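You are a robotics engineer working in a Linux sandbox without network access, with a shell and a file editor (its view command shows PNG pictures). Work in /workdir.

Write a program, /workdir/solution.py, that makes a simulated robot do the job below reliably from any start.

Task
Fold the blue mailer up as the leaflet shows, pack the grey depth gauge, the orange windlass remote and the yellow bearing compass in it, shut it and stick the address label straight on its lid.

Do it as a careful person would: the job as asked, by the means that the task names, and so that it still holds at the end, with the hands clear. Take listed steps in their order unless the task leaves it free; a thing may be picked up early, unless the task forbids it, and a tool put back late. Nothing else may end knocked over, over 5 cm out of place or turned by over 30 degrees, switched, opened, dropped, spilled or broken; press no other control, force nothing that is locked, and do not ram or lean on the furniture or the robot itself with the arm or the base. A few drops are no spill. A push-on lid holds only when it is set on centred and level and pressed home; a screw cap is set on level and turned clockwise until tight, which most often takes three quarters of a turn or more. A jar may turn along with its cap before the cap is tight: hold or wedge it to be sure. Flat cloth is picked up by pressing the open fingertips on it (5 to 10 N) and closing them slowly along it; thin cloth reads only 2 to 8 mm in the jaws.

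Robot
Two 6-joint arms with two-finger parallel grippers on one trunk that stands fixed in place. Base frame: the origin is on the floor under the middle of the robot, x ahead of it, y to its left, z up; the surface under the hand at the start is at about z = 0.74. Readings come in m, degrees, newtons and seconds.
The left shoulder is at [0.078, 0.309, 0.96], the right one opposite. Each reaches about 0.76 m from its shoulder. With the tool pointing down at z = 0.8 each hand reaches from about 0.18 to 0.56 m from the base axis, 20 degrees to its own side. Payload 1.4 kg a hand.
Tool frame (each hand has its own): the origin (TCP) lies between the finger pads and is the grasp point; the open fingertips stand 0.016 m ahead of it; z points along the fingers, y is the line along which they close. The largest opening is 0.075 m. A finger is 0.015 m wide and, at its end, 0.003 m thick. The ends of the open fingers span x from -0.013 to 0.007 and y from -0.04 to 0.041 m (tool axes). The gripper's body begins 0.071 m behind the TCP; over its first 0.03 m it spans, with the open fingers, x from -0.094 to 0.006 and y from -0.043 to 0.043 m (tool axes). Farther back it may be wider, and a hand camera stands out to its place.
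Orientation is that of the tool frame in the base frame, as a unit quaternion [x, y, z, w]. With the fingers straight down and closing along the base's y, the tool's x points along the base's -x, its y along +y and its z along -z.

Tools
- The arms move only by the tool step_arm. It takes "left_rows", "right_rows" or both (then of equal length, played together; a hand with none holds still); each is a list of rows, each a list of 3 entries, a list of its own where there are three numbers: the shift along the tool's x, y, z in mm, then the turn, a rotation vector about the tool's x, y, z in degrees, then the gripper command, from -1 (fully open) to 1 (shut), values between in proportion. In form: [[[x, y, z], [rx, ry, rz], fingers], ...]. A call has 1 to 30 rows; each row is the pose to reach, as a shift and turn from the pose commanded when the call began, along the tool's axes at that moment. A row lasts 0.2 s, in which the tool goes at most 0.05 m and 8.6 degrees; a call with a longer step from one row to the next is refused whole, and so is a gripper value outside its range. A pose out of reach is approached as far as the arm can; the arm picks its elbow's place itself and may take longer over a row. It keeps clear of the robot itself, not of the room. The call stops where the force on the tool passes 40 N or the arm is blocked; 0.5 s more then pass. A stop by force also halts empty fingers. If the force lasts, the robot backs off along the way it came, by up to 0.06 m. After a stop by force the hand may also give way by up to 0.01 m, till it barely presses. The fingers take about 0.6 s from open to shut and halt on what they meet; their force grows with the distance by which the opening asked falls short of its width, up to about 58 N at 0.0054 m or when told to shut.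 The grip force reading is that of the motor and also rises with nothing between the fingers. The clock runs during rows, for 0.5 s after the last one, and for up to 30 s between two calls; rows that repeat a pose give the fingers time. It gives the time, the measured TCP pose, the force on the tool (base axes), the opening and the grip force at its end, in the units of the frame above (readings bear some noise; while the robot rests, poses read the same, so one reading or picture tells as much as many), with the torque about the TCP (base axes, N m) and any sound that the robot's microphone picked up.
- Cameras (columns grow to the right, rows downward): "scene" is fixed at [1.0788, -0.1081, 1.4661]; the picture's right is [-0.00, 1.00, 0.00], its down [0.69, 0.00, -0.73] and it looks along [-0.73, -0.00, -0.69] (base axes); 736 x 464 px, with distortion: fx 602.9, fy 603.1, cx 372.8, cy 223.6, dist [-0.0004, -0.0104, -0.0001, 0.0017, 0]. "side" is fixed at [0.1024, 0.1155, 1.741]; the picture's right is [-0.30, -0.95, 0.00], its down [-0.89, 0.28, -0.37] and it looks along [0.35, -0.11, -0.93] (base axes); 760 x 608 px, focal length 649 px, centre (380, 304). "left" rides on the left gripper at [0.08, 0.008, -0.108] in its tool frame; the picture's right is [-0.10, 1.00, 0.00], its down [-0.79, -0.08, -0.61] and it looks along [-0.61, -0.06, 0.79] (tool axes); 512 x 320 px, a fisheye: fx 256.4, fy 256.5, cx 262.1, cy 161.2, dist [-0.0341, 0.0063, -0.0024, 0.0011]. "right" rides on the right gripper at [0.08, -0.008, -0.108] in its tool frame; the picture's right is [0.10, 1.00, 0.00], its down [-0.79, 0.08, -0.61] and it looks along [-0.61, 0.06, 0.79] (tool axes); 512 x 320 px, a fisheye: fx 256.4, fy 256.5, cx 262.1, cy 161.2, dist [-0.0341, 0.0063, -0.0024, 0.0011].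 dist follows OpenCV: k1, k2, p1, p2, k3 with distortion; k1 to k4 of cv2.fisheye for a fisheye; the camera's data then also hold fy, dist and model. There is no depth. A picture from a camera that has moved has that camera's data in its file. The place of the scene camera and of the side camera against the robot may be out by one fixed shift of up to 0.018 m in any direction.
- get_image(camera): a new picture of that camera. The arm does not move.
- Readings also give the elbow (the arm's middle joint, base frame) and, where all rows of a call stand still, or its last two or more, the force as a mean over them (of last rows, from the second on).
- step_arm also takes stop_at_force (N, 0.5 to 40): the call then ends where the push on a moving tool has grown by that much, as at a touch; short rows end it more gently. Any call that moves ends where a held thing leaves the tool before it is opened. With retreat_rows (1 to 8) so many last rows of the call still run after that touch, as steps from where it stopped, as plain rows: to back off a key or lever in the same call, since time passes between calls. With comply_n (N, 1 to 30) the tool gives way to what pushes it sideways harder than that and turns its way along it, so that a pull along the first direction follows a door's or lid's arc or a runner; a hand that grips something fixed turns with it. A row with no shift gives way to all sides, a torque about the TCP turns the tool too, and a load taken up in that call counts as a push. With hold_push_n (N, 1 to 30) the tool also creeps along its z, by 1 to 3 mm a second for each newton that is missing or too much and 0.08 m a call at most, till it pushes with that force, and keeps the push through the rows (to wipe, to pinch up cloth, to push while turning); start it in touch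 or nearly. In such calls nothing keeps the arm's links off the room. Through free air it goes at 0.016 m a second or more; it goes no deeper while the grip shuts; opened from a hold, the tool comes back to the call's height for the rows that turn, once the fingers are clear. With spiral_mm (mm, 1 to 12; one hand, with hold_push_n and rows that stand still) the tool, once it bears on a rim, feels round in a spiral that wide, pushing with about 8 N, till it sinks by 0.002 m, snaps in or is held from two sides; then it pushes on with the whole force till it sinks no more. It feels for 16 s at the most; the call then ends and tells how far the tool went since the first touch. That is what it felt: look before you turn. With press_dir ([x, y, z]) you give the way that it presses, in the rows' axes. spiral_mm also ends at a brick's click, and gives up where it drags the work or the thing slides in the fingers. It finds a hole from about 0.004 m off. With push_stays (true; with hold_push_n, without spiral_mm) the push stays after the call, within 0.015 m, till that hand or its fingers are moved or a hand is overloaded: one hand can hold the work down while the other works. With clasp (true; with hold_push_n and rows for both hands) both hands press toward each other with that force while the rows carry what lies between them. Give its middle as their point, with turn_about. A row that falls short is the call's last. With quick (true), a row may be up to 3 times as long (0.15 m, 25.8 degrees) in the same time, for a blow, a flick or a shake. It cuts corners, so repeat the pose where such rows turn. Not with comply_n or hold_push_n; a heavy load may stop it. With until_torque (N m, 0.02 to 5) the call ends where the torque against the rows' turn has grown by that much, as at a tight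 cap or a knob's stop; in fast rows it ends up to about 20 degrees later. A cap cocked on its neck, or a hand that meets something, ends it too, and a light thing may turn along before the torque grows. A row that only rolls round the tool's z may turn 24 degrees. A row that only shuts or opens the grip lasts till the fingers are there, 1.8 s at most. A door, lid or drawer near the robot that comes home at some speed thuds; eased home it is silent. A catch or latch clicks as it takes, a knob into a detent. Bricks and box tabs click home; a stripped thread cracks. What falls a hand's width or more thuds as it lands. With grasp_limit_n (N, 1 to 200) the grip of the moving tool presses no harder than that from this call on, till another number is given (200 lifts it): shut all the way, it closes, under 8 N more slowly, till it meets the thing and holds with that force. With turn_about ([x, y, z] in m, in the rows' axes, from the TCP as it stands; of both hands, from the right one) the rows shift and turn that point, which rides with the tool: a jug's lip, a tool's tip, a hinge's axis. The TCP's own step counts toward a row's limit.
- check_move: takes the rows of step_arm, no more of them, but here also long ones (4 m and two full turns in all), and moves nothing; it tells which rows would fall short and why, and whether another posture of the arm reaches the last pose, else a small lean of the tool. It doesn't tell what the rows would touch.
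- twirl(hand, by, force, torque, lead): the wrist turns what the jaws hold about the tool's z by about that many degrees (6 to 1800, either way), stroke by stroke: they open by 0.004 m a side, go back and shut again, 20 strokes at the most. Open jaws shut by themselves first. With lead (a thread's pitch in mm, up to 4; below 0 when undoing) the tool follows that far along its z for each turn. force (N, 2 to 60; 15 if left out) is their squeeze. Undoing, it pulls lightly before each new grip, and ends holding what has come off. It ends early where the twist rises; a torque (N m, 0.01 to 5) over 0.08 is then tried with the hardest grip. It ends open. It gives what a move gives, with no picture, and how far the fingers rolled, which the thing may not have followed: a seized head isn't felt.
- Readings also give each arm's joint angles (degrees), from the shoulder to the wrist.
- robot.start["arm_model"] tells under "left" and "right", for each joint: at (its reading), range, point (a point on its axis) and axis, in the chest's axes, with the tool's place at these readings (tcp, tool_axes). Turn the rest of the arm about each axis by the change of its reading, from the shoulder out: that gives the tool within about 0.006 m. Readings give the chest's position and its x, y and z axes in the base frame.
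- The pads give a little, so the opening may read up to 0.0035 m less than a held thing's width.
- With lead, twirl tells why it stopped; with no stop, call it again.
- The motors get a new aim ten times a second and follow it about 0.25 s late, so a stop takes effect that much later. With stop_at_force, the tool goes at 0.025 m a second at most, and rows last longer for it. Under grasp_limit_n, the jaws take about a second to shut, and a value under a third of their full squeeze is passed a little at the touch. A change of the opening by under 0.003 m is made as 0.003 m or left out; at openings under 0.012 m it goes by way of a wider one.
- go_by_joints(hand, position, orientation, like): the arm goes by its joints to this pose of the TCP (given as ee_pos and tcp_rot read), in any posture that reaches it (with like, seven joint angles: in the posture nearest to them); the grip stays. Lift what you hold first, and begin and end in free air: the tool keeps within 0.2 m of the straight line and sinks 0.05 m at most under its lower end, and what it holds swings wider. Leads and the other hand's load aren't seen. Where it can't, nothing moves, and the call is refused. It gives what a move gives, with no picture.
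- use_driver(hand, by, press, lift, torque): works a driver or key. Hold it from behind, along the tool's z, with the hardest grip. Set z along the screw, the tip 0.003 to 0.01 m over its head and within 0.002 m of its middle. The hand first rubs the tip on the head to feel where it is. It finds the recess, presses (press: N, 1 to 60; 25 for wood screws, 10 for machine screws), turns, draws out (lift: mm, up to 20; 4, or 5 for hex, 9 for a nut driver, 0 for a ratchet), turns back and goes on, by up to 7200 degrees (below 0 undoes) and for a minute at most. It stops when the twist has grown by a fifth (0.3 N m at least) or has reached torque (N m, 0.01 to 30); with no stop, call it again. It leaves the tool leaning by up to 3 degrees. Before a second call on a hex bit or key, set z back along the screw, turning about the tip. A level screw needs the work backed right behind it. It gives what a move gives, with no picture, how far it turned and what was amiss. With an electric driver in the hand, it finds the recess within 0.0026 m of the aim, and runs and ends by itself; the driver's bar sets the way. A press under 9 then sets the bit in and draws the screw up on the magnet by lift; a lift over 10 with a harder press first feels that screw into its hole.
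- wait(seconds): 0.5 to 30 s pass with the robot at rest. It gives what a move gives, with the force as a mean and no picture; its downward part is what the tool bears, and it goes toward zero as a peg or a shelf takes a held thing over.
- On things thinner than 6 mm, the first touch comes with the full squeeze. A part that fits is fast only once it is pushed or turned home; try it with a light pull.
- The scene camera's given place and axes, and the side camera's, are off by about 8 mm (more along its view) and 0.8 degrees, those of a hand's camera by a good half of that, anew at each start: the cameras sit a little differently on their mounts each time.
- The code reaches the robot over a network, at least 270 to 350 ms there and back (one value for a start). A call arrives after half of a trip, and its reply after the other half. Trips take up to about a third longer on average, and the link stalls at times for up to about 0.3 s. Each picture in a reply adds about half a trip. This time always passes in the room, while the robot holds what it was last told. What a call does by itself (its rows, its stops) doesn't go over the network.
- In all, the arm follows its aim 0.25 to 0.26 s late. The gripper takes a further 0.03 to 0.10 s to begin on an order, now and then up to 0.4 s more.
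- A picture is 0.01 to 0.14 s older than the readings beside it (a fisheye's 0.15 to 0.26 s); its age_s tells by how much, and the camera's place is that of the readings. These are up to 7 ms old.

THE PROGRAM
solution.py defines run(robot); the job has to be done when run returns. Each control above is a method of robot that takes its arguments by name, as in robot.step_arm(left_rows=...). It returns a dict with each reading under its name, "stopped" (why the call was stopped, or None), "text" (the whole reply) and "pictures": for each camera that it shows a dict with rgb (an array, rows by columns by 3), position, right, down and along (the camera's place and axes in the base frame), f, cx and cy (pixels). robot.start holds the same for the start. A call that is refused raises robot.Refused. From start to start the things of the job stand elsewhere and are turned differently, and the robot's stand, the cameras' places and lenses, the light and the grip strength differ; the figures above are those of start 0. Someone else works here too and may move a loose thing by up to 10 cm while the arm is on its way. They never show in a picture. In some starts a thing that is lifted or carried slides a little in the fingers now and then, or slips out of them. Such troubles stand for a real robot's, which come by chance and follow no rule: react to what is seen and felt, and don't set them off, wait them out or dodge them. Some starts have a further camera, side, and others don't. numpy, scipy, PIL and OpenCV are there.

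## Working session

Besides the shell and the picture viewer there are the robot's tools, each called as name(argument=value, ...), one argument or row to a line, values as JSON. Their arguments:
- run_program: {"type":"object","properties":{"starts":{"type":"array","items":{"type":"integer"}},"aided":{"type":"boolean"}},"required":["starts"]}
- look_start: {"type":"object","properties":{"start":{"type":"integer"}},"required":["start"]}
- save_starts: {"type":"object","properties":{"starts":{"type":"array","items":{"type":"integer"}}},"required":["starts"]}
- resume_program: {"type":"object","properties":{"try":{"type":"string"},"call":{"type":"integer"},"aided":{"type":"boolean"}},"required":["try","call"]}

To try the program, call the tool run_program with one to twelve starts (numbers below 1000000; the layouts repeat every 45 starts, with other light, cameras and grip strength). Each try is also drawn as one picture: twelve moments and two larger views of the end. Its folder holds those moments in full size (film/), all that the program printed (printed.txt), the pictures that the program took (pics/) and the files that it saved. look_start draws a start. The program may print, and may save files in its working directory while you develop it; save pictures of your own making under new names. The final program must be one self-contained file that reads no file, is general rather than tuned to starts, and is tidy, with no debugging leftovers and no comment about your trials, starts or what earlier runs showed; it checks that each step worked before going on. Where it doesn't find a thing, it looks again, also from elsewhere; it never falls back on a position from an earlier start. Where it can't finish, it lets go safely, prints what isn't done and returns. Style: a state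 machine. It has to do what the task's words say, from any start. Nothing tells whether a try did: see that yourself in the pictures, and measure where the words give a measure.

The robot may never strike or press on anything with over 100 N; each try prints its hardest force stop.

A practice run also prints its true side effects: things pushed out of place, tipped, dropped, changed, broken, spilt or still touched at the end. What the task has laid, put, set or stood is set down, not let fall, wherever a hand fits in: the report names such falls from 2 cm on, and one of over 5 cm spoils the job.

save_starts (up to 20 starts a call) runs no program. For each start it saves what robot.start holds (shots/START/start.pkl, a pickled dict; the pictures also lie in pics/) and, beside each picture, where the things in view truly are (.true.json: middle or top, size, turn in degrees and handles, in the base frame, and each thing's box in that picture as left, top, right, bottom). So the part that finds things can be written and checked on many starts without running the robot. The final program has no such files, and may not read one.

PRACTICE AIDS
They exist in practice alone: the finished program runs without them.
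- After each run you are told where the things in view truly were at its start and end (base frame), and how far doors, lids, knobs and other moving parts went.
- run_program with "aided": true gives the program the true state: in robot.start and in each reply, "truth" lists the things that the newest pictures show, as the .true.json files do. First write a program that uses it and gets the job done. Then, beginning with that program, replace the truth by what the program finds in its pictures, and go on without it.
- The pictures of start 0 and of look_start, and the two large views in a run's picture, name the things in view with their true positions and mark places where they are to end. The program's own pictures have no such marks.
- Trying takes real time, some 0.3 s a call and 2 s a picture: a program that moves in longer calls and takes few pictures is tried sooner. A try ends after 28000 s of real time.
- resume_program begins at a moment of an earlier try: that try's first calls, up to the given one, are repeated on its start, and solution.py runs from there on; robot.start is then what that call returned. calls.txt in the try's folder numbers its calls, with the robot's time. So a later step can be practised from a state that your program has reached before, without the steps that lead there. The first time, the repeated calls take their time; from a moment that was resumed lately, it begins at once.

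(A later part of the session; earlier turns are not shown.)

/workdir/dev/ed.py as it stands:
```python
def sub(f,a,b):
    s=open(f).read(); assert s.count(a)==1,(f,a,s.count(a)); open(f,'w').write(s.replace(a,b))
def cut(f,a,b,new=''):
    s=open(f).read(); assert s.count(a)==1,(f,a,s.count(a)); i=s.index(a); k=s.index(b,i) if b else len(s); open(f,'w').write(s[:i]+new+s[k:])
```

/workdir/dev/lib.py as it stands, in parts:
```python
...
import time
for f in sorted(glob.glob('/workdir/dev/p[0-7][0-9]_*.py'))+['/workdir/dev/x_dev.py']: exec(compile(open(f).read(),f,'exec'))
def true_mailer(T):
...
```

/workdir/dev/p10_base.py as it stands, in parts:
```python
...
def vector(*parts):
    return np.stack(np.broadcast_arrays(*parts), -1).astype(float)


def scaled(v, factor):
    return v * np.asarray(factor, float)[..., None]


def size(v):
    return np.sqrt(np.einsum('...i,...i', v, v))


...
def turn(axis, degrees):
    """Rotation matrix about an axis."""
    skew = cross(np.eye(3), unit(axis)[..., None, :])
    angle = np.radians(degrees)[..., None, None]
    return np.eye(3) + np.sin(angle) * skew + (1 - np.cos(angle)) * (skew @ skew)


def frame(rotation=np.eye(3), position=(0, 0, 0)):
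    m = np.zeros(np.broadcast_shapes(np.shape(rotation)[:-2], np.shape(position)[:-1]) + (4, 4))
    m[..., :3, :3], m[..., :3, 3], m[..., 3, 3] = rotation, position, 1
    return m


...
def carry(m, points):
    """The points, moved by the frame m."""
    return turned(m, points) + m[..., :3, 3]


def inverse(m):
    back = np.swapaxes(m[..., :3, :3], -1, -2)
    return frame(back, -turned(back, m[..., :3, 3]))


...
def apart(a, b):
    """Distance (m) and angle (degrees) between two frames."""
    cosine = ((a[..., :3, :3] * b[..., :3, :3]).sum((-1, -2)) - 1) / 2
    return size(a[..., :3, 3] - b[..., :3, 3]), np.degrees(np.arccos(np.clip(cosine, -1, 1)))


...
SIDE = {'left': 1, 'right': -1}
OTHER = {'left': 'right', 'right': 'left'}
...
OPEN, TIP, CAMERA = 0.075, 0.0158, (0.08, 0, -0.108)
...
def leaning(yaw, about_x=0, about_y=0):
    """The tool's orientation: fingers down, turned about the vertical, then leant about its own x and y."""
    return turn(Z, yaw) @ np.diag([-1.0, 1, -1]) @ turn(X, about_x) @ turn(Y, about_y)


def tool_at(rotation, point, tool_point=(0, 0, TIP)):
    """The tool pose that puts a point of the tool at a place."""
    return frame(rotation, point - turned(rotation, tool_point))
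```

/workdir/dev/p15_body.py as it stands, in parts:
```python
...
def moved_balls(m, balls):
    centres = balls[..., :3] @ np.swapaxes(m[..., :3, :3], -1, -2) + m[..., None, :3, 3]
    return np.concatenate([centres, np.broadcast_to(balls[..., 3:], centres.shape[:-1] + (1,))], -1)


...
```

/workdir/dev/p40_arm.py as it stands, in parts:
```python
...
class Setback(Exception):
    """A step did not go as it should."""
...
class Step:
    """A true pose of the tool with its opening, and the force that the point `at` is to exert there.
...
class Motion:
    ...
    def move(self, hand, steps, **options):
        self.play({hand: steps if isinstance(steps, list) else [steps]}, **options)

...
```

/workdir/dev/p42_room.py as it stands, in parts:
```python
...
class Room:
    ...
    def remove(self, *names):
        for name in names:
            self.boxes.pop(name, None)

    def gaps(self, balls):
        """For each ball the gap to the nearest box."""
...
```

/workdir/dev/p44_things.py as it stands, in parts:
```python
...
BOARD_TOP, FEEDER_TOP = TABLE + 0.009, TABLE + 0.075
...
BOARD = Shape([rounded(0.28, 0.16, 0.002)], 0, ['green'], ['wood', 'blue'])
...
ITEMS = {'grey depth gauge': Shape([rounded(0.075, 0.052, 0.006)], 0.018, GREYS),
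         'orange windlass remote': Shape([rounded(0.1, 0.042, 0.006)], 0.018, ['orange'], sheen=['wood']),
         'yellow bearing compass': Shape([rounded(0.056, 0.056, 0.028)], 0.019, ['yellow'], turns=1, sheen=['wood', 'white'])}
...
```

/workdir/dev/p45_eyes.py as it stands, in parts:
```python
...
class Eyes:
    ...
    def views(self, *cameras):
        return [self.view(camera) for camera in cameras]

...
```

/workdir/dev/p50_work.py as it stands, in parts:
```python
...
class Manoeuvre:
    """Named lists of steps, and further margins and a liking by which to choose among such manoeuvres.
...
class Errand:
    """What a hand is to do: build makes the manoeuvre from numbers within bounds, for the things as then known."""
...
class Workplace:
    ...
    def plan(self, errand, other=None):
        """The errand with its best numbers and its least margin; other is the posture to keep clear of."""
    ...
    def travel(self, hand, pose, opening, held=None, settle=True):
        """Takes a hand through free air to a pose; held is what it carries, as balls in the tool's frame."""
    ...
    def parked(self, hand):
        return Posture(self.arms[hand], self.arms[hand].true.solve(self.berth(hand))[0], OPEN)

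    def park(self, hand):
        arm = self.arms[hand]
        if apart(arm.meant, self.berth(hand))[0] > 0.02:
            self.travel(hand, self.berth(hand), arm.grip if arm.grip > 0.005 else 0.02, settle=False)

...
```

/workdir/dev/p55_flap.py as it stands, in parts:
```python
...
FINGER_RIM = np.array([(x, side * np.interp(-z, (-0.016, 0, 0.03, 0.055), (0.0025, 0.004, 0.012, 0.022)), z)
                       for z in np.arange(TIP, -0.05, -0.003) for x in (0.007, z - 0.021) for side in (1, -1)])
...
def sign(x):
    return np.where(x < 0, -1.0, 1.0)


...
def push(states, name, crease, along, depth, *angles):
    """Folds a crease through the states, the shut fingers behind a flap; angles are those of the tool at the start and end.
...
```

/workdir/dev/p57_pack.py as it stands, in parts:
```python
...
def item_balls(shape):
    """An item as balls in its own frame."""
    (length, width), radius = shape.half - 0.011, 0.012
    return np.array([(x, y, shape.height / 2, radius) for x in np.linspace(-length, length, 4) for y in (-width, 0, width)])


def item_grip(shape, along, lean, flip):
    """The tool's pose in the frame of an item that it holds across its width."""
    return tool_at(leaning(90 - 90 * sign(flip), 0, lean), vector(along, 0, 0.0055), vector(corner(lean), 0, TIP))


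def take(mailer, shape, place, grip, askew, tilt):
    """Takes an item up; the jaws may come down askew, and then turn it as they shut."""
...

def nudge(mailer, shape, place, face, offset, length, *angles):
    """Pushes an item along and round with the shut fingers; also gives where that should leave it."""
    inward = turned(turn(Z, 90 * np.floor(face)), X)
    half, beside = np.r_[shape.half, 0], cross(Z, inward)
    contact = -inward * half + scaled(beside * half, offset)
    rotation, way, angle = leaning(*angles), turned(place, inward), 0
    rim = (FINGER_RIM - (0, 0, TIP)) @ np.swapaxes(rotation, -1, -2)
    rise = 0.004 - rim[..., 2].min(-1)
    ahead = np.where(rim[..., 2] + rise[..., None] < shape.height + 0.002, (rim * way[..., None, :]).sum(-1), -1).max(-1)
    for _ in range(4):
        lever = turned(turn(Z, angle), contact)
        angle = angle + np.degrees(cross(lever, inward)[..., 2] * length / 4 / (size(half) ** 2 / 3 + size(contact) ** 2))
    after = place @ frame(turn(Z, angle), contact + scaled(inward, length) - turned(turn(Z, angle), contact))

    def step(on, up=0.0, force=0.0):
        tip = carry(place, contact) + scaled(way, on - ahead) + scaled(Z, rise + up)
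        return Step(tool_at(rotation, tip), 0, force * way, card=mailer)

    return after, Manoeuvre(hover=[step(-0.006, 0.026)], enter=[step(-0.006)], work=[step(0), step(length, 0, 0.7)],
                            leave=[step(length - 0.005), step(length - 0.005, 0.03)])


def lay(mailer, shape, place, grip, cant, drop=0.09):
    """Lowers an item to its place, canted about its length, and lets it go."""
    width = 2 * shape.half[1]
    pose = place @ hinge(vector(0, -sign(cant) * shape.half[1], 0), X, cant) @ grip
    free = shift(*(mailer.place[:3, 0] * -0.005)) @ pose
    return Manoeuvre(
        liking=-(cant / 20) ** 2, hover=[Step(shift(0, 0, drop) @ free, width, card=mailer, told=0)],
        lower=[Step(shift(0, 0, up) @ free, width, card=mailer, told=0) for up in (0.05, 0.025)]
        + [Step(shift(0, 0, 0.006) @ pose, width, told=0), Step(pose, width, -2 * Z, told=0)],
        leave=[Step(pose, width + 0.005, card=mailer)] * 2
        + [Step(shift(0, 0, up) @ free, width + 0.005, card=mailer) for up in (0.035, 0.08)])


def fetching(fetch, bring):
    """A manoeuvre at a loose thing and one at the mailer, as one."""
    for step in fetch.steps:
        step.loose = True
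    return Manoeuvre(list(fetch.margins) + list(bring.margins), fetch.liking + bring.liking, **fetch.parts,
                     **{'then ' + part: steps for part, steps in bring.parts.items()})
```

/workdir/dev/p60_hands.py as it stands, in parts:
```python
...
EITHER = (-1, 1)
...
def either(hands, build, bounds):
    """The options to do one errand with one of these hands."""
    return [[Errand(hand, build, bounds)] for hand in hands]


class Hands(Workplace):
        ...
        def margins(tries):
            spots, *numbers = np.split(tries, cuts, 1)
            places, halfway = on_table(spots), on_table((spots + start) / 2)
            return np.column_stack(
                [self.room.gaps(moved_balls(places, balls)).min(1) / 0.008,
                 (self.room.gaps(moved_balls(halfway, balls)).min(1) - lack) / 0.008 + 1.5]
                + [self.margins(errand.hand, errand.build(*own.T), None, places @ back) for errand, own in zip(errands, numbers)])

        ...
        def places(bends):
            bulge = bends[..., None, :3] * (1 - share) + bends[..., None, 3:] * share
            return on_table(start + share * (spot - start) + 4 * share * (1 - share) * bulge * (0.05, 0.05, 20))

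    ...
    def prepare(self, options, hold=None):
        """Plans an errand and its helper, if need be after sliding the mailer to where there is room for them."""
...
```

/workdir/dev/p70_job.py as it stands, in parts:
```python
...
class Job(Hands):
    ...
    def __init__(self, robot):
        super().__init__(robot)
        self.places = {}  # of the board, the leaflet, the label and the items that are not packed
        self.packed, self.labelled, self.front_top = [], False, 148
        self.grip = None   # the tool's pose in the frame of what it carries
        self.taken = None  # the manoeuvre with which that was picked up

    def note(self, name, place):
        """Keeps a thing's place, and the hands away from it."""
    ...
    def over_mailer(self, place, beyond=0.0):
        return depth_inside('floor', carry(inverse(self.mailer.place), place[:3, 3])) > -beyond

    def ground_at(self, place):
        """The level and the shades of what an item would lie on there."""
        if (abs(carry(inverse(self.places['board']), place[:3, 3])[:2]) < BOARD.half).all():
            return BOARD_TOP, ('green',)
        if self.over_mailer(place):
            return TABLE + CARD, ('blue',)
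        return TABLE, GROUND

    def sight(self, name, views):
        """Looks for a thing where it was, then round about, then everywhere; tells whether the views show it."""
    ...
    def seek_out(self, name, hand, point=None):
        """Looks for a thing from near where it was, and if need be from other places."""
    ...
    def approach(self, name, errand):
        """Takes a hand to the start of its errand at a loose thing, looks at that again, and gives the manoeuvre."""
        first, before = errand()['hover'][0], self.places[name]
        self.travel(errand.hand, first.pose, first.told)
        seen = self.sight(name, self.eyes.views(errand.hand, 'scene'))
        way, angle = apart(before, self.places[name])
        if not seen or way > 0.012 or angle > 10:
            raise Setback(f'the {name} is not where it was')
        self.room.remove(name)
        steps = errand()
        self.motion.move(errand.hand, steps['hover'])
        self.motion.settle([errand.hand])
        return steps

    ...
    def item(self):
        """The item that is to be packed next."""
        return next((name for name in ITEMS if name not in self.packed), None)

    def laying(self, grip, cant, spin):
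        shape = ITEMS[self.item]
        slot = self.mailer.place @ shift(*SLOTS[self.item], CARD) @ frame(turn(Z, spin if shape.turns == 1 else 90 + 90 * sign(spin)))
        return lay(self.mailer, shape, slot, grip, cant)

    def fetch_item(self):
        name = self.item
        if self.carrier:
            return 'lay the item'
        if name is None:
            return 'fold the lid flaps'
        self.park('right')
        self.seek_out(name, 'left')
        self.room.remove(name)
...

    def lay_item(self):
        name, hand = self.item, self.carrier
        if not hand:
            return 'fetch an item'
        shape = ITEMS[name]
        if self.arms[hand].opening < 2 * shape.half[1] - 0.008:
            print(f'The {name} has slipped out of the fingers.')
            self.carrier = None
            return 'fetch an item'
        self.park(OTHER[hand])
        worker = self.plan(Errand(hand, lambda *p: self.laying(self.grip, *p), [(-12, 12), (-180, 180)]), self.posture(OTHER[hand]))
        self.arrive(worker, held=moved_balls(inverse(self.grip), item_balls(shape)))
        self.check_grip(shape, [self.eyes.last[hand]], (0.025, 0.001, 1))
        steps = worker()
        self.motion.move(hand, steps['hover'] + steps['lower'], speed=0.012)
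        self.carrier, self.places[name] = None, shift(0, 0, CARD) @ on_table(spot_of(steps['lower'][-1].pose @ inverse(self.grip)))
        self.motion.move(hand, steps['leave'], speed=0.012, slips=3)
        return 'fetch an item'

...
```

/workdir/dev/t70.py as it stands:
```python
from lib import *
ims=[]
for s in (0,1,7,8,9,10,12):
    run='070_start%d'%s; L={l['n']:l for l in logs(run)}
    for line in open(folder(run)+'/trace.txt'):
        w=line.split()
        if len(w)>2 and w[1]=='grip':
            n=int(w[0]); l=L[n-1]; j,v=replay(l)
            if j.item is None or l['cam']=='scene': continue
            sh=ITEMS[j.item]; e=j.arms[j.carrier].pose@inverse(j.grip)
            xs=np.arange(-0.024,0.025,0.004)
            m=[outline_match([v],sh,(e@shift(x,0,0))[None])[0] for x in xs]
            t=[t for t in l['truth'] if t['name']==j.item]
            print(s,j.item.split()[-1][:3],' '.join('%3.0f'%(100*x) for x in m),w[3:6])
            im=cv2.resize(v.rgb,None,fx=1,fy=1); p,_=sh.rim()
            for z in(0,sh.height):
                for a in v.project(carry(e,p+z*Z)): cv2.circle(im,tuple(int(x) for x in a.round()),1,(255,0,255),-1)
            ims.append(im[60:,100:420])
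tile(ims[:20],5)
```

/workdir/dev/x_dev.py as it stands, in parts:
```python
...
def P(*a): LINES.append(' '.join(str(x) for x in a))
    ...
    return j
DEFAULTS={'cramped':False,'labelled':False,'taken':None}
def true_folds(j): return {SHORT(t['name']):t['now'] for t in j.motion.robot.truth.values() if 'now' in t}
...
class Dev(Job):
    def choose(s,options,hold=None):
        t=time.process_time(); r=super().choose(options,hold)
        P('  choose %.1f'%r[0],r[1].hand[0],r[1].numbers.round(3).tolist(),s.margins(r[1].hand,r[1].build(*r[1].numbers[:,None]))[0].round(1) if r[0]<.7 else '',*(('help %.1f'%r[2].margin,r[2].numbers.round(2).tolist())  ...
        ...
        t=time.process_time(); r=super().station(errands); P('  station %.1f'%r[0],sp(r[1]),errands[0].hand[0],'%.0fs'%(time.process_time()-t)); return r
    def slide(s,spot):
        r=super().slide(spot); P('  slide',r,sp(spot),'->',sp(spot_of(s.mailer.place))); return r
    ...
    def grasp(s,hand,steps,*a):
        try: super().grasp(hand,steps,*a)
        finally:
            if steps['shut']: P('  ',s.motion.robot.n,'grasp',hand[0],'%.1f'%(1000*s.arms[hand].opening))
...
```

View /workdir/v/a.png

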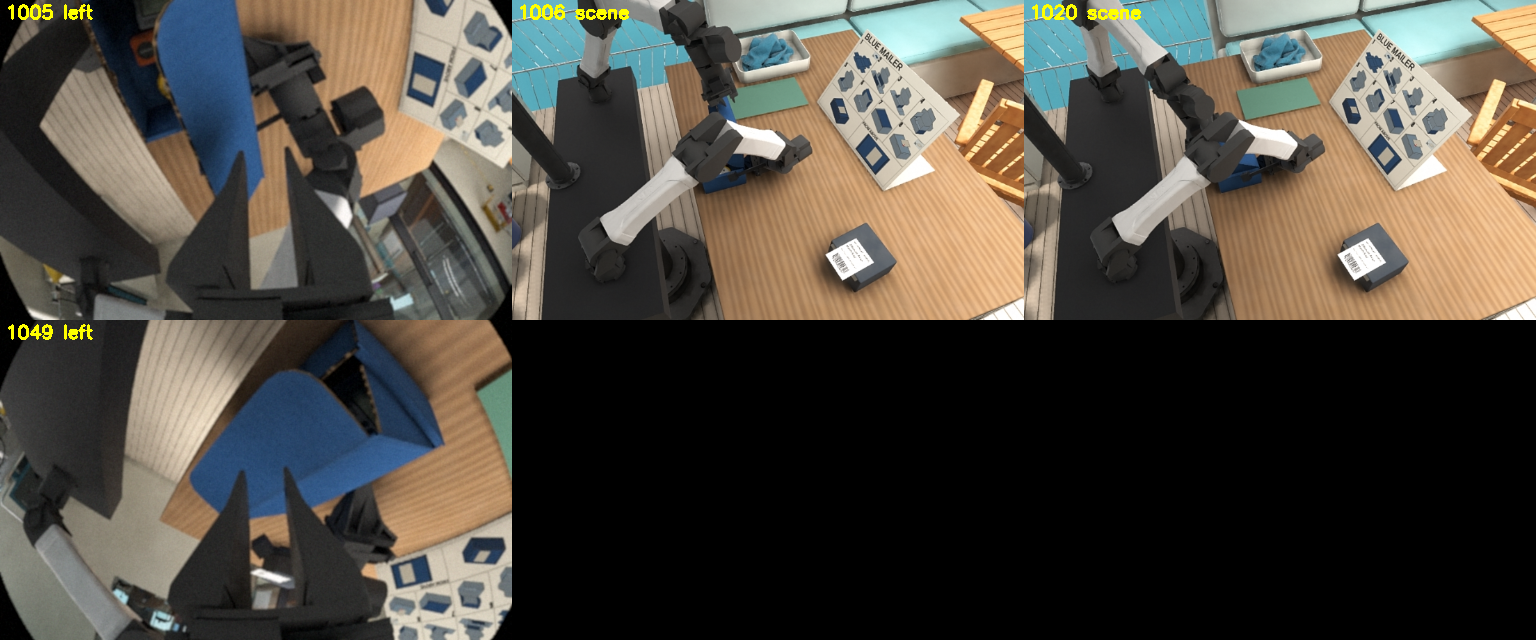

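```bash
cd /workdir/dev; export OMP_NUM_THREADS=1 OPENBLAS_NUM_THREADS=1; sed -i "s/l=L\[n-1\]; j,v=replay(l)/l=[L[k] for k in L if k<=n and L[k]['cam']!='scene'][-1]; j,v=replay(l)/" t70.py; python3 t70.py
```

```text
0 gau  12  14  15  10  11   8   9  20  35  22   9   9   8 ['0.33', '[0.9', '0.9]']
0 rem   7  10  14  12  14  19  -4  32  14  -4  -5  -5 -11 ['0.35', '[1.3', '0.4]']
0 com   1   4   7   3  15  51  40  15   8   1   2   3   2 ['0.53', '[-0.1', '1.']
1 gau  10   7  10  13  14  12   7   6   3  21  36   9  12 ['0.46', '[15.1', '0.5]']
1 rem  14  21  20  18  29  27   7  10  26  11   1   1  -1 ['0.46', '[-4.3', '0.7]']
1 com   1   3  14   9   3  13  41  40  19   9   3   3   1 ['0.44', '[-0.3', '-0.6]']
7 gau  15  10  13   9   7   4  27  52  20   6   6   5   3 ['0.65', '[-0.8', '1.']
7 rem  24  25  38  25   5  29  44  17   5   0  -1  -2  -3 ['0.55', '[3.', '1.]']
7 com   2  10   9   7   5  28  40  30  11   2   0   0   1 ['0.37', '[0.2', '0.5]']
8 gau  17  17  12   8  19  36  33  29   5  -2  -4  -7  -6 ['0.41', '[-13.', '0.6]']
8 rem  17  17  21  22  22  20  33  39  32  20   9   5   4 ['0.53', '[', '6.2']
8 com   4   8   8  11  35  35   9  -1  -4  -3  -4   1  -1 ['0.48', '[-3.4', '0.8]']
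9 gau  16  16  20  19  21  16  21  72  31   6   4   3   3 ['0.67', '[', '1.3']
9 rem  13  17  21  24  25  34  26  33  17   0  -2  -4 -12 ['0.53', '[-3.4', '0.1]']
9 com   1   3   2   4  22  51  38   4   9   7   1   0   2 ['0.53', '[-3.', '-0.9]']
10 gau   4   9   7   7   2  10  33  50  14   5   4   2   1 ['0.70', '[', '2.8']
10 rem  10  15  15  14  14  24  17  17  24   2  -1  -3  -2 ['0.35', '[6.4', '0.7]']
10 com   9  13  36  30  12   2   1   1  -0   1   1  -1  10 ['0.44', '[-15.5', '0.7]']
12 gau  18  18  16  18  17  40  46   9   3  -1  -3  -2  -4 ['0.56', '[-5.3', '1.']
12 rem   9  10  16  22   4   9  29   1  -6 -17  -4 -11 -17 ['0.30', '[-2.3', '-0.1]']
```

View /workdir/v/a.png

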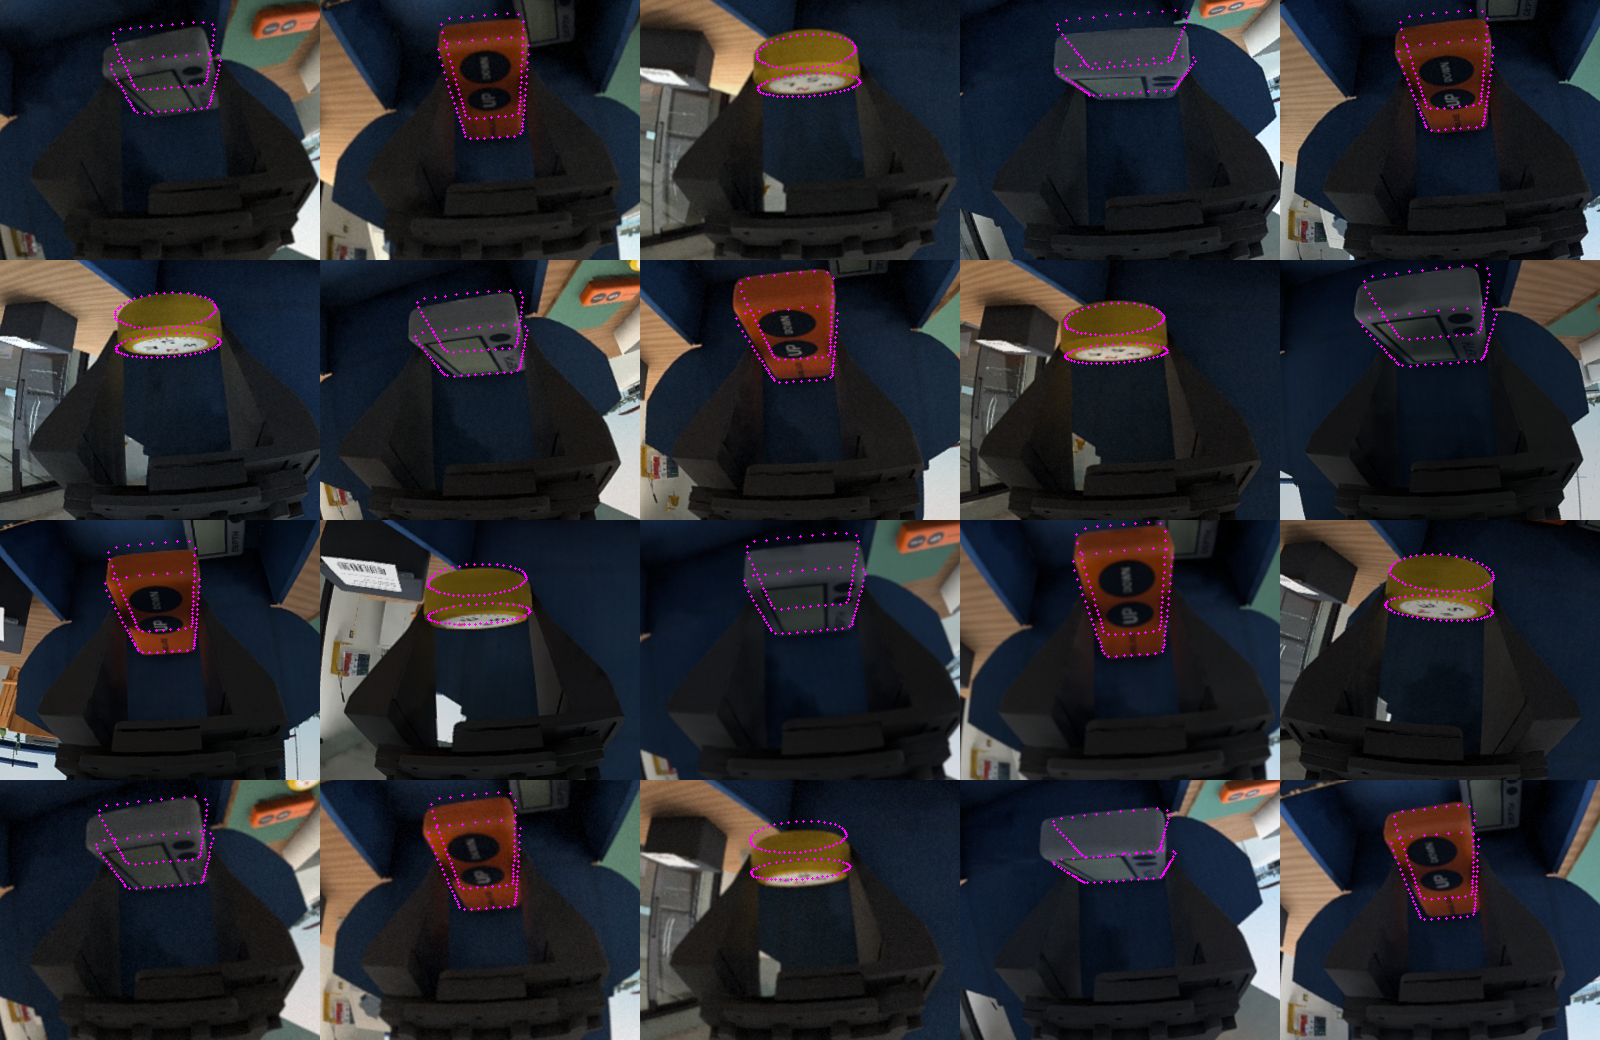

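```bash
cd /workdir/dev; export OMP_NUM_THREADS=1 OPENBLAS_NUM_THREADS=1; python3 - <<'EOF'
from ed import *
cut('p57_pack.py',"def nudge(mailer","def lay(mailer",'''def raked(shape, place, side, length):
    """Where an item ends when it is pushed that far from one of its sides (0 to 4), and the axes of that push."""
    heading = turn(Z, 90 * (np.floor(side) if shape.turns > 1 else side))
    return place @ frame(position=scaled(heading[..., 0], length)), heading


def rake(mailer, shape, place, side, length, lean, flip):
    """Pushes or pulls an item along with both fingertips, which keep it from turning."""
    heading, opening = raked(shape, place, side, length)[1], 0.03
    rotation = leaning(90 - 90 * sign(flip), 0, lean)
    rim = (FINGER_RIM - (0, 0, TIP)) @ np.swapaxes(rotation, -1, -2)
    rise = 0.006 - rim[..., 2].min(-1)
    ahead = np.where(rim[..., 2] + rise[..., None] < shape.height + 0.002, rim[..., 0], -1).max(-1)
    behind = ahead + size(heading[..., :2, 0] * shape.half)

    def step(on, up=0.0):
        return Step(place @ frame(heading) @ tool_at(rotation, vector(on - behind, 0, rise + up)), opening, card=mailer)

    return Manoeuvre(liking=-2 * length - (lean / 90) ** 2, hover=[step(-0.005, 0.022)], enter=[step(-0.005)],
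                     work=[step(share * length) for share in (0, 0.5, 1)], leave=[step(length - 0.004, up) for up in (0, 0.03)])


''')
f='p70_job.py'
sub(f,"""        self.packed, self.labelled, self.front_top = [], False, 148
""","""        self.packed, self.labelled, self.front_top = [], False, 148
        self.put_off = []  # the items that were left for later, because they were hard to get at
""")
sub(f,"""        return next((name for name in ITEMS if name not in self.packed), None)
""","""        return min((name for name in ITEMS if name not in self.packed), key=self.put_off.count, default=None)
""")
cut(f,"        first, before = errand()['hover'][0], self.places[name]","        self.room.remove(name)\n        steps = errand()",
"""        first, before = errand()['hover'][0], self.places[name]
        self.travel(errand.hand, first.pose, first.told)
        seen = self.sight(name, self.eyes.views(errand.hand, 'scene'))
        if not seen:
            self.seek_out(name, errand.hand)
        way, angle = apart(before, self.places[name])
        if way > 0.012 or angle > 10:
            raise Setback(f'the {name} is not where it was')
        if not seen:
            self.travel(errand.hand, first.pose, first.told)
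""")
cut(f,"    def fetch_item(self):","    def lay_item(self):",'''    def grips(self, most_lean, most_askew):
        """The bounds of the numbers for taking the next item."""
        shape = ITEMS[self.item]
        along, askew = (0.4 * shape.half[0], most_askew) if shape.turns > 1 else (0, 180)
        return [(-along, along), (-most_lean, most_lean), EITHER, (-askew, askew), (-8, 8)]

    def taking(self, place, *p):
        return take(self.mailer, ITEMS[self.item], place, item_grip(ITEMS[self.item], *p[:3]), *p[3:])

    def rake_item(self):
        """Pushes or pulls the next item to where it is easier to take; tells whether there was a way to."""
        name, shape = self.item, ITEMS[self.item]

        def build(side, length, lean, flip, *grip):
            steps = rake(self.mailer, shape, self.places[name], side, length, lean, flip)
            half, end = (raked(shape, self.places[name], side, share * length)[0] for share in (0.5, 1))
            steps.margins = [self.room.gaps(moved_balls(place, item_balls(shape) + (0, 0, 0.011, 0))).min(-1) / 0.004 + 1 for place in (half, end)]
            if self.ground_at(self.places[name])[0] == BOARD_TOP:
                steps.margins.append((BOARD.half - abs(carry(inverse(self.places['board']), end[..., :3, 3])[..., :2])).min(-1) / 0.03)
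            return fetching(steps, self.taking(end, *grip))

        errand = Errand('left', build, [(0, 3.99), (0.015, 0.15), (-50, 50), EITHER] + self.grips(32, 10))
        worker = self.plan(errand, self.parked('right'))
        if worker.margin < 0.1:
            return False
        steps = self.approach(name, worker)
        self.motion.move('left', steps['enter'] + steps['work'] + steps['leave'], speed=0.006)
        self.note(name, raked(shape, self.places[name], *worker.numbers[:2])[0])
        return True

    def fetch_item(self):
        name = self.item
        if self.carrier:
            return 'lay the item'
        if name is None:
            return 'fold the lid flaps'
        self.park('right')
        self.seek_out(name, 'left')
        shape, place = ITEMS[name], self.places[name]
        self.room.remove(name)
        if self.over_mailer(place):
            self.packed.append(name)
            return 'fetch an item'
        if self.choose(either(SIDE, lambda *p: self.taking(place, *p), self.grips(38, 18)))[0] < 0.55:
            if name not in self.put_off and len(self.packed) < len(ITEMS) - 1:
                self.put_off.append(name)
                self.note(name, place)
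                return 'fetch an item'
            if self.rake_item():
                return 'fetch an item'

        def packing(*p):
            return fetching(self.taking(self.places[name], *p[:5]), self.laying(item_grip(shape, *p[:3]), *p[5:]))

        worker = self.prepare(either(SIDE, packing, self.grips(45, 32) + [(-12, 12), (-180, 180)]))[0]
        self.park(OTHER[worker.hand])
        steps = self.approach(name, worker)
        self.grasp(worker.hand, steps, 25, 2 * shape.half[1] - 0.008)
        self.carrier, self.taken, self.grip = worker.hand, steps, item_grip(shape, *worker.numbers[:3])
        self.motion.move(worker.hand, steps['lift'], speed=0.015)
        return 'lay the item'

''')
sub('x_dev.py',"DEFAULTS={","DEFAULTS={'put_off':[],")
sub('x_dev.py',"    def slide(s,spot):","""    def plan(s,errand,other=None):
        r=super().plan(errand,other)
        if sys._getframe(1).f_code.co_name=='rake_item': P('  rake %.1f'%r.margin,r.numbers.round(3).tolist(),s.margins(r.hand,r.build(*r.numbers[:,None]))[0].round(1))
        return r
    def slide(s,spot):""")
EOF
grep -n "def leaning" -A8 p10_base.py; grep -n "def tool_at" -A5 p10_base.py; time python3 dry.py "[11,36,44,13,12,31]" "fold the lid flaps" x; for i in 11 36 44 13 12 31; do grep -E "rake|choose|station|slide|SETB" dry/$i.txt | cut -c1-150; echo; done
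```

```text
179:def leaning(yaw, about_x=0, about_y=0):
180-    """The tool's orientation: fingers down, turned about the vertical, then leant about its own x and y."""
181-    return turn(Z, yaw) @ np.diag([-1.0, 1, -1]) @ turn(X, about_x) @ turn(Y, about_y)
182-
183-
184-def tool_at(rotation, point, tool_point=(0, 0, TIP)):
185-    """The tool pose that puts a point of the tool at a place."""
186-    return frame(rotation, point - turned(rotation, tool_point))
184:def tool_at(rotation, point, tool_point=(0, 0, TIP)):
185-    """The tool pose that puts a point of the tool at a place."""
186-    return frame(rotation, point - turned(rotation, tool_point))
11 fold the lid flaps calls 47 slides 0 cpu 11 []
36 fetch an item calls 55 slides 2 cpu 80 ['20 fetch an item: there is no room for the hands', '31 fetch an item: there is no room for the hands', '42 fetch an item: there is no room for the hands', '46 fetch an item: there is no room for the hands', '52 fetch an item: there is no room for the hands', '55 fetch an item: there is no room for the hands']
44 fold the lid flaps calls 48 slides 0 cpu 10 []
13 fold the lid flaps calls 57 slides 1 cpu 22 []
12 fold the lid flaps calls 46 slides 0 cpu 12 []
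31 fold the lid flaps calls 49 slides 1 cpu 17 []
  choose -2.6 l [-0.005, 24.007, -0.842, 18.0, 8.0] [-2.1  2.   2.  -2.6  1.9  2.   2. ] 1s
  choose 0.6 l [0.02, 10.345, -0.208, 11.821, 1.715] [0.6 2.  2.  0.6 2.  2.  3.7] 1s
  choose 0.8 l [-0.008, -43.683, -0.056, -29.575, 0.215, -1.648, 95.666]  1s
  choose 0.9 l [0.0, -28.296, -0.898, -126.519, 0.0]  0s
  choose 0.8 l [0.0, -42.781, -0.761, -78.775, 0.068, 8.185, 156.947]  1s
  choose -2.1 l [0.014, 30.675, -0.448, 18.0, 8.0] [-2.1  2.   2.  -2.1  1.7  2.   2. ] 1s
  rake 0.6 [3.385, 0.127, -49.297, -0.952, 0.005, 8.328, 0.958, -1.927, 0.895] [0.6 2.  2.  0.6 1.5 2.  3.  3.  2.5 2.8]
  choose 0.8 l [0.013, -7.552, -0.071, 0.168, 0.052]  0s
  choose 0.8 l [0.013, -26.204, -0.362, -7.789, 0.334, -10.869, 171.957]  1s

  choose -2.5 l [0.013, 33.236, -0.622, 18.0, 8.0] [-2.4  2.   2.  -2.5  1.4  2.   2. ] 1s
  choose 0.3 l [0.02, 11.886, -0.486, 10.09, 3.237] [0.4 2.  2.  0.3 2.  2.  3.7] 1s
  choose 0.9 l [0.0, -28.993, -0.357, -126.685, -0.005]  0s
  choose 0.7 r [0.0, -43.451, -0.729, -36.138, 0.986, 7.751, 156.924]  2s
  choose -2.5 l [0.015, 33.386, -0.958, 18.0, 8.0] [-2.4  2.   2.  -2.5  1.4  2.   2. ] 0s
  rake -1.5 [3.886, 0.076, -49.346, -0.535, -0.012, 1.669, -0.121, 6.074, 8.0] [-0.3  2.   2.  -0.9  1.5  2.   1.4 -1.5  2.5  2.7]
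  choose -1.3 l [0.008, 22.011, -0.14, 32.0, 8.0, 1.966, -88.705] [-1.3  2.   2.  -1.3  2.  -1.1  0.6] 2s
  station -1.3 (0.308 -0.219 -1) l 1s
  station -2.3 (0.360 -0.018 -32) r 1s
  station -1.4 (0.360 -0.123 6) l 1s
  station -2.3 (0.436 -0.081 -2) r 1s
  station -1.3 (0.323 -0.122 5) l 1s
  station -2.3 (0.339 -0.029 -30) r 1s
  SETBACK 20 there is no room for the hands fetch_item/prepare
  choose -2.6 l [0.013, 33.491, -0.79, 18.0, 8.0] [-2.4  2.   2.  -2.6  1.4  2.   2. ] 1s
  rake -1.5 [3.99, 0.073, -46.013, -0.033, 0.008, 6.524, -0.785, 9.982, 4.99] [-0.9  2.   2.  -0.2  2.   2.   1.9 -1.5  2.5  2.5]
  choose -1.4 l [0.003, 20.021, -0.207, 32.0, 7.988, -8.591, -47.23] [-1.4  2.   2.  -1.4  1.8 -1.3  0.6] 2s
  station -1.4 (0.304 -0.105 27) l 1s
  station -2.3 (0.350 -0.206 -47) r 1s
  station -1.3 (0.318 -0.159 5) l 1s
  station -2.3 (0.361 -0.121 -17) r 1s
  station -1.3 (0.355 -0.114 33) l 1s
  station -2.3 (0.326 -0.260 -35) r 1s
  choose 0.9 l [-0.042, 0.022, -8.936, -0.91]  2s
  slide True (0.355 -0.114 33) -> (0.355 -0.114 33)
  choose -1.4 l [0.007, 22.289, -0.542, 32.0, 8.0, -2.674, -67.565] [-1.3  2.   2.  -1.4  2.  -1.1  0.6] 2s
  SETBACK 31 there is no room for the hands fetch_item/prepare
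  choose -2.8 r [0.015, 38.0, 1.0, -14.386, 8.0] [-2.8  2.   2.  -2.8  0.9 -2.8  2.2] 1s
  rake -1.5 [3.442, 0.075, -47.379, -0.738, -0.001, -15.735, 0.354, 10.0, 7.436] [-0.6  2.   2.  -0.5  1.9  2.   1.6 -1.5  2.5  2.5]
  choose -1.7 l [0.015, 25.951, -0.834, 32.0, 8.0, 7.641, 175.295] [-1.1  2.   2.  -1.7  1.8 -1.7  0.6] 2s
  station -1.8 (0.434 -0.071 13) l 1s
  station -2.3 (0.300 -0.160 -31) r 1s
  station -1.3 (0.416 -0.005 34) l 1s
  station -2.3 (0.356 -0.066 -30) r 1s
  station -1.3 (0.366 -0.245 -7) l 1s
  station -2.3 (0.366 -0.193 -51) r 1s
  choose 1.6 l [-0.042, 0.022, -6.407, -0.531]  2s
  slide True (0.416 -0.005 34) -> (0.416 -0.005 34)
  choose -1.3 l [0.008, 21.968, -0.29, 32.0, 8.0, -6.885, -166.935] [-1.3  2.   2.  -1.3  1.9 -1.2  0.6] 2s
  SETBACK 42 there is no room for the hands fetch_item/prepare
  choose -2.7 l [0.01, 33.002, -0.424, 18.0, 8.0] [-2.4  2.   2.  -2.7  1.5  2.   2. ] 1s
  rake -1.5 [3.274, 0.074, -46.827, -0.566, 0.003, -2.234, -0.301, 9.162, 6.721] [-0.7  2.   2.  -0.4  2.   2.   1.7 -1.5  2.5  2.5]
  choose -1.3 l [0.008, 22.103, -0.223, 32.0, 8.0, -0.271, -177.662] [-1.3  2.   2.  -1.3  2.  -1.1  0.6] 2s
  station -1.3 (0.419 -0.145 0) l 1s
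  station -2.3 (0.306 -0.026 -54) r 1s
  station -1.4 (0.344 -0.160 8) l 1s
  station -2.3 (0.432 -0.092 0) r 1s
  station -1.5 (0.425 0.007 28) l 1s
  station -2.3 (0.272 -0.240 -15) r 1s
  SETBACK 46 there is no room for the hands fetch_item/prepare
  choose -2.7 l [0.01, 32.423, -0.526, 18.0, 8.0] [-2.4  2.   2.  -2.7  1.5  2.   2. ] 0s
  rake -1.5 [3.802, 0.075, -47.2, -0.814, -0.009, -15.699, 0.371, 9.659, 7.064] [-0.6  2.   2.  -0.4  2.   2.   1.6 -1.5  2.5  2.5]
  choose -1.3 l [0.008, 21.935, -0.496, 32.0, 8.0, 0.079, -153.328] [-1.3  2.   2.  -1.3  2.  -1.2  0.6] 2s
  station -1.3 (0.368 -0.066 29) l 1s
  station -2.3 (0.288 -0.084 -2) r 1s
  station -1.3 (0.421 -0.062 28) l 1s
  station -2.4 (0.361 -0.104 -21) r 1s
  station -1.3 (0.374 -0.045 13) l 1s
  station -2.3 (0.438 -0.138 -53) r 1s
  SETBACK 52 there is no room for the hands fetch_item/prepare
  choose -2.6 l [0.013, 32.982, -0.159, 18.0, 7.987] [-2.4  2.   2.  -2.6  1.5  2.   2. ] 0s
  rake -1.5 [3.316, 0.074, -46.825, -0.198, 0.0, 1.57, -0.409, 10.0, 5.986] [-0.7  2.   2.  -0.3  2.   2.   1.7 -1.5  2.5  2.5]
  choose -1.5 l [0.009, 23.454, -0.422, 32.0, 8.0, 10.467, 152.644] [-1.2  2.   2.  -1.5  1.8 -1.5  0.6] 2s
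  station -1.4 (0.318 -0.198 33) l 1s
  station -2.3 (0.326 -0.190 34) r 1s
  station -1.4 (0.315 -0.051 29) l 1s
  station -2.3 (0.440 -0.117 -55) r 1s
  station -1.4 (0.263 -0.115 9) l 1s
  station -2.3 (0.366 -0.263 -35) r 1s
  SETBACK 55 there is no room for the hands fetch_item/prepare

  choose -0.7 l [0.012, 30.215, 0.204, -18.0, 8.0] [-0.7  2.   2.  -0.6  1.8  2.   2. ] 1s
  choose 0.9 l [0.005, -38.0, -0.106, -15.666, 0.008]  0s
  choose 0.9 l [-0.002, -39.178, -1.0, -15.466, 0.011, -0.688, 169.404]  1s
  choose 0.9 l [0.0, -28.815, 0.827, 163.942, 0.003]  0s
  choose 0.8 l [0.0, -43.3, 0.851, 174.944, 0.305, -8.586, -22.308]  1s
  choose -0.6 l [0.011, 38.0, 0.473, -18.0, 7.678] [-0.6  2.   2.  -0.6  0.8  2.   2. ] 0s
  rake 0.8 [3.942, 0.114, -46.849, -0.817, -0.003, 9.903, 0.776, 2.081, -0.055] [0.9 2.  2.  0.8 2.  2.  3.  3.  2.5 2.8]
  choose 0.9 l [0.008, -30.594, -0.532, -2.966, 0.001]  0s
  choose 0.8 l [-0.001, -34.581, -1.0, -1.383, -0.112, -12.0, 174.56]  1s

  choose -1.3 l [0.009, 16.631, -0.769, 18.0, 8.0] [-1.3  2.   2.  -1.3  2.   2.   2. ] 0s
  choose 0.6 l [0.017, 8.752, -0.437, -0.46, 1.68] [0.6 2.  2.  0.6 2.  2.  4.1] 1s
  choose 0.0 l [0.004, -23.101, -0.741, -20.942, 5.513, 1.93, 92.15] [0.  2.  2.  0.  2.  0.1 3.1] 2s
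  station 0.3 (0.370 -0.113 -0) l 1s
  station 0.4 (0.370 -0.167 3) r 1s
  station 0.3 (0.368 -0.055 2) l 1s
  station 0.5 (0.376 -0.163 5) r 1s
  choose 1.5 l [-0.042, 0.022, -11.033, -0.112]  2s
  slide True (0.376 -0.163 5) -> (0.376 -0.163 5)
  choose 0.1 r [0.001, -45.0, -0.169, -19.449, 4.755, 4.83, 164.116] [0.1 2.  2.  0.2 2.  0.1 3.2] 2s
  choose 0.9 l [0.0, -28.285, -0.818, -108.457, 0.001]  0s
  choose 0.9 l [0.0, -42.762, -1.0, -58.659, -0.119, 8.746, 158.261]  1s
  choose -1.2 l [0.015, 19.014, -1.0, 18.0, 8.0] [-1.2  2.   2.  -1.2  2.   2.   2. ] 0s
  rake 0.7 [3.969, 0.13, -48.124, -0.613, -0.004, -14.939, -0.261, -3.122, 0.183] [0.7 2.  2.  0.7 1.8 2.  3.  3.  2.4 2.8]
  choose 0.9 l [0.011, -9.728, -0.981, 0.525, 0.0]  0s
  choose 0.7 r [-0.004, -44.933, -0.694, -8.37, 1.148, -12.0, 68.973] [0.8 2.  2.  0.7 1.8 0.7 2.6] 2s

  choose -0.2 l [0.015, 12.748, -0.555, 17.785, 5.745] [-0.2  2.   2.  -0.2  2.   2.   2. ] 1s
  choose 0.9 l [-0.0, -11.591, -0.588, -2.177, -0.016]  0s
  choose 0.8 l [0.012, -24.005, -1.0, -13.43, 0.358, -0.236, 174.981]  1s
  choose 0.9 l [0.0, -29.059, -0.901, -92.36, -0.002]  0s
  choose 0.8 r [0.0, -43.28, 0.594, 118.161, -0.482, -7.916, -22.891]  2s
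  choose -0.3 l [0.004, 7.643, -0.493, 18.0, 6.446] [-0.3  2.   2.  -0.3  2.   2.   2. ] 0s
  rake 0.9 [3.582, 0.09, -36.97, -0.934, -0.005, -16.545, -0.163, -0.525, -0.011] [0.9 2.  2.  0.9 2.  2.  3.  3.  2.5 2.9]
  choose 0.9 l [0.002, -14.941, -0.398, -0.986, -0.006]  0s
  choose 0.8 l [0.004, -31.356, -0.69, -9.485, 0.224, -11.534, 3.616]  1s

  choose 0.8 l [0.015, -7.374, -0.284, -0.676, 0.015]  0s
  choose 0.7 r [0.006, -35.862, 0.087, -0.54, -1.317, 11.144, -37.967] [1.4 2.  2.  0.7 1.9 0.7 2.9] 2s
  choose 0.8 l [-0.014, 5.576, 0.234, -6.366, 0.004]  0s
  choose 0.3 l [-0.015, -17.94, 0.573, -18.077, -3.895, -0.507, -102.883] [0.4 2.  2.  0.3 2.  0.3 3.3] 2s
  station 0.6 (0.370 -0.101 -0) l 1s
  station 0.5 (0.368 -0.145 -2) r 1s
  choose 1.4 l [-0.042, 0.022, -11.336, -0.843]  2s
  slide True (0.370 -0.101 -0) -> (0.370 -0.101 -0)
  choose 0.3 l [-0.02, -15.488, 0.439, -12.831, -3.982, 1.149, -118.045] [0.3 2.  2.  0.3 2.  0.3 3.6] 2s
  choose 0.9 l [0.0, -32.205, -0.337, 70.63, 0.0]  0s
  choose 0.8 l [0.0, -42.666, -0.212, 89.659, 0.042, 7.875, 157.015]  1s

real	1m29.062s
user	2m31.923s
sys	0m0.776s
```

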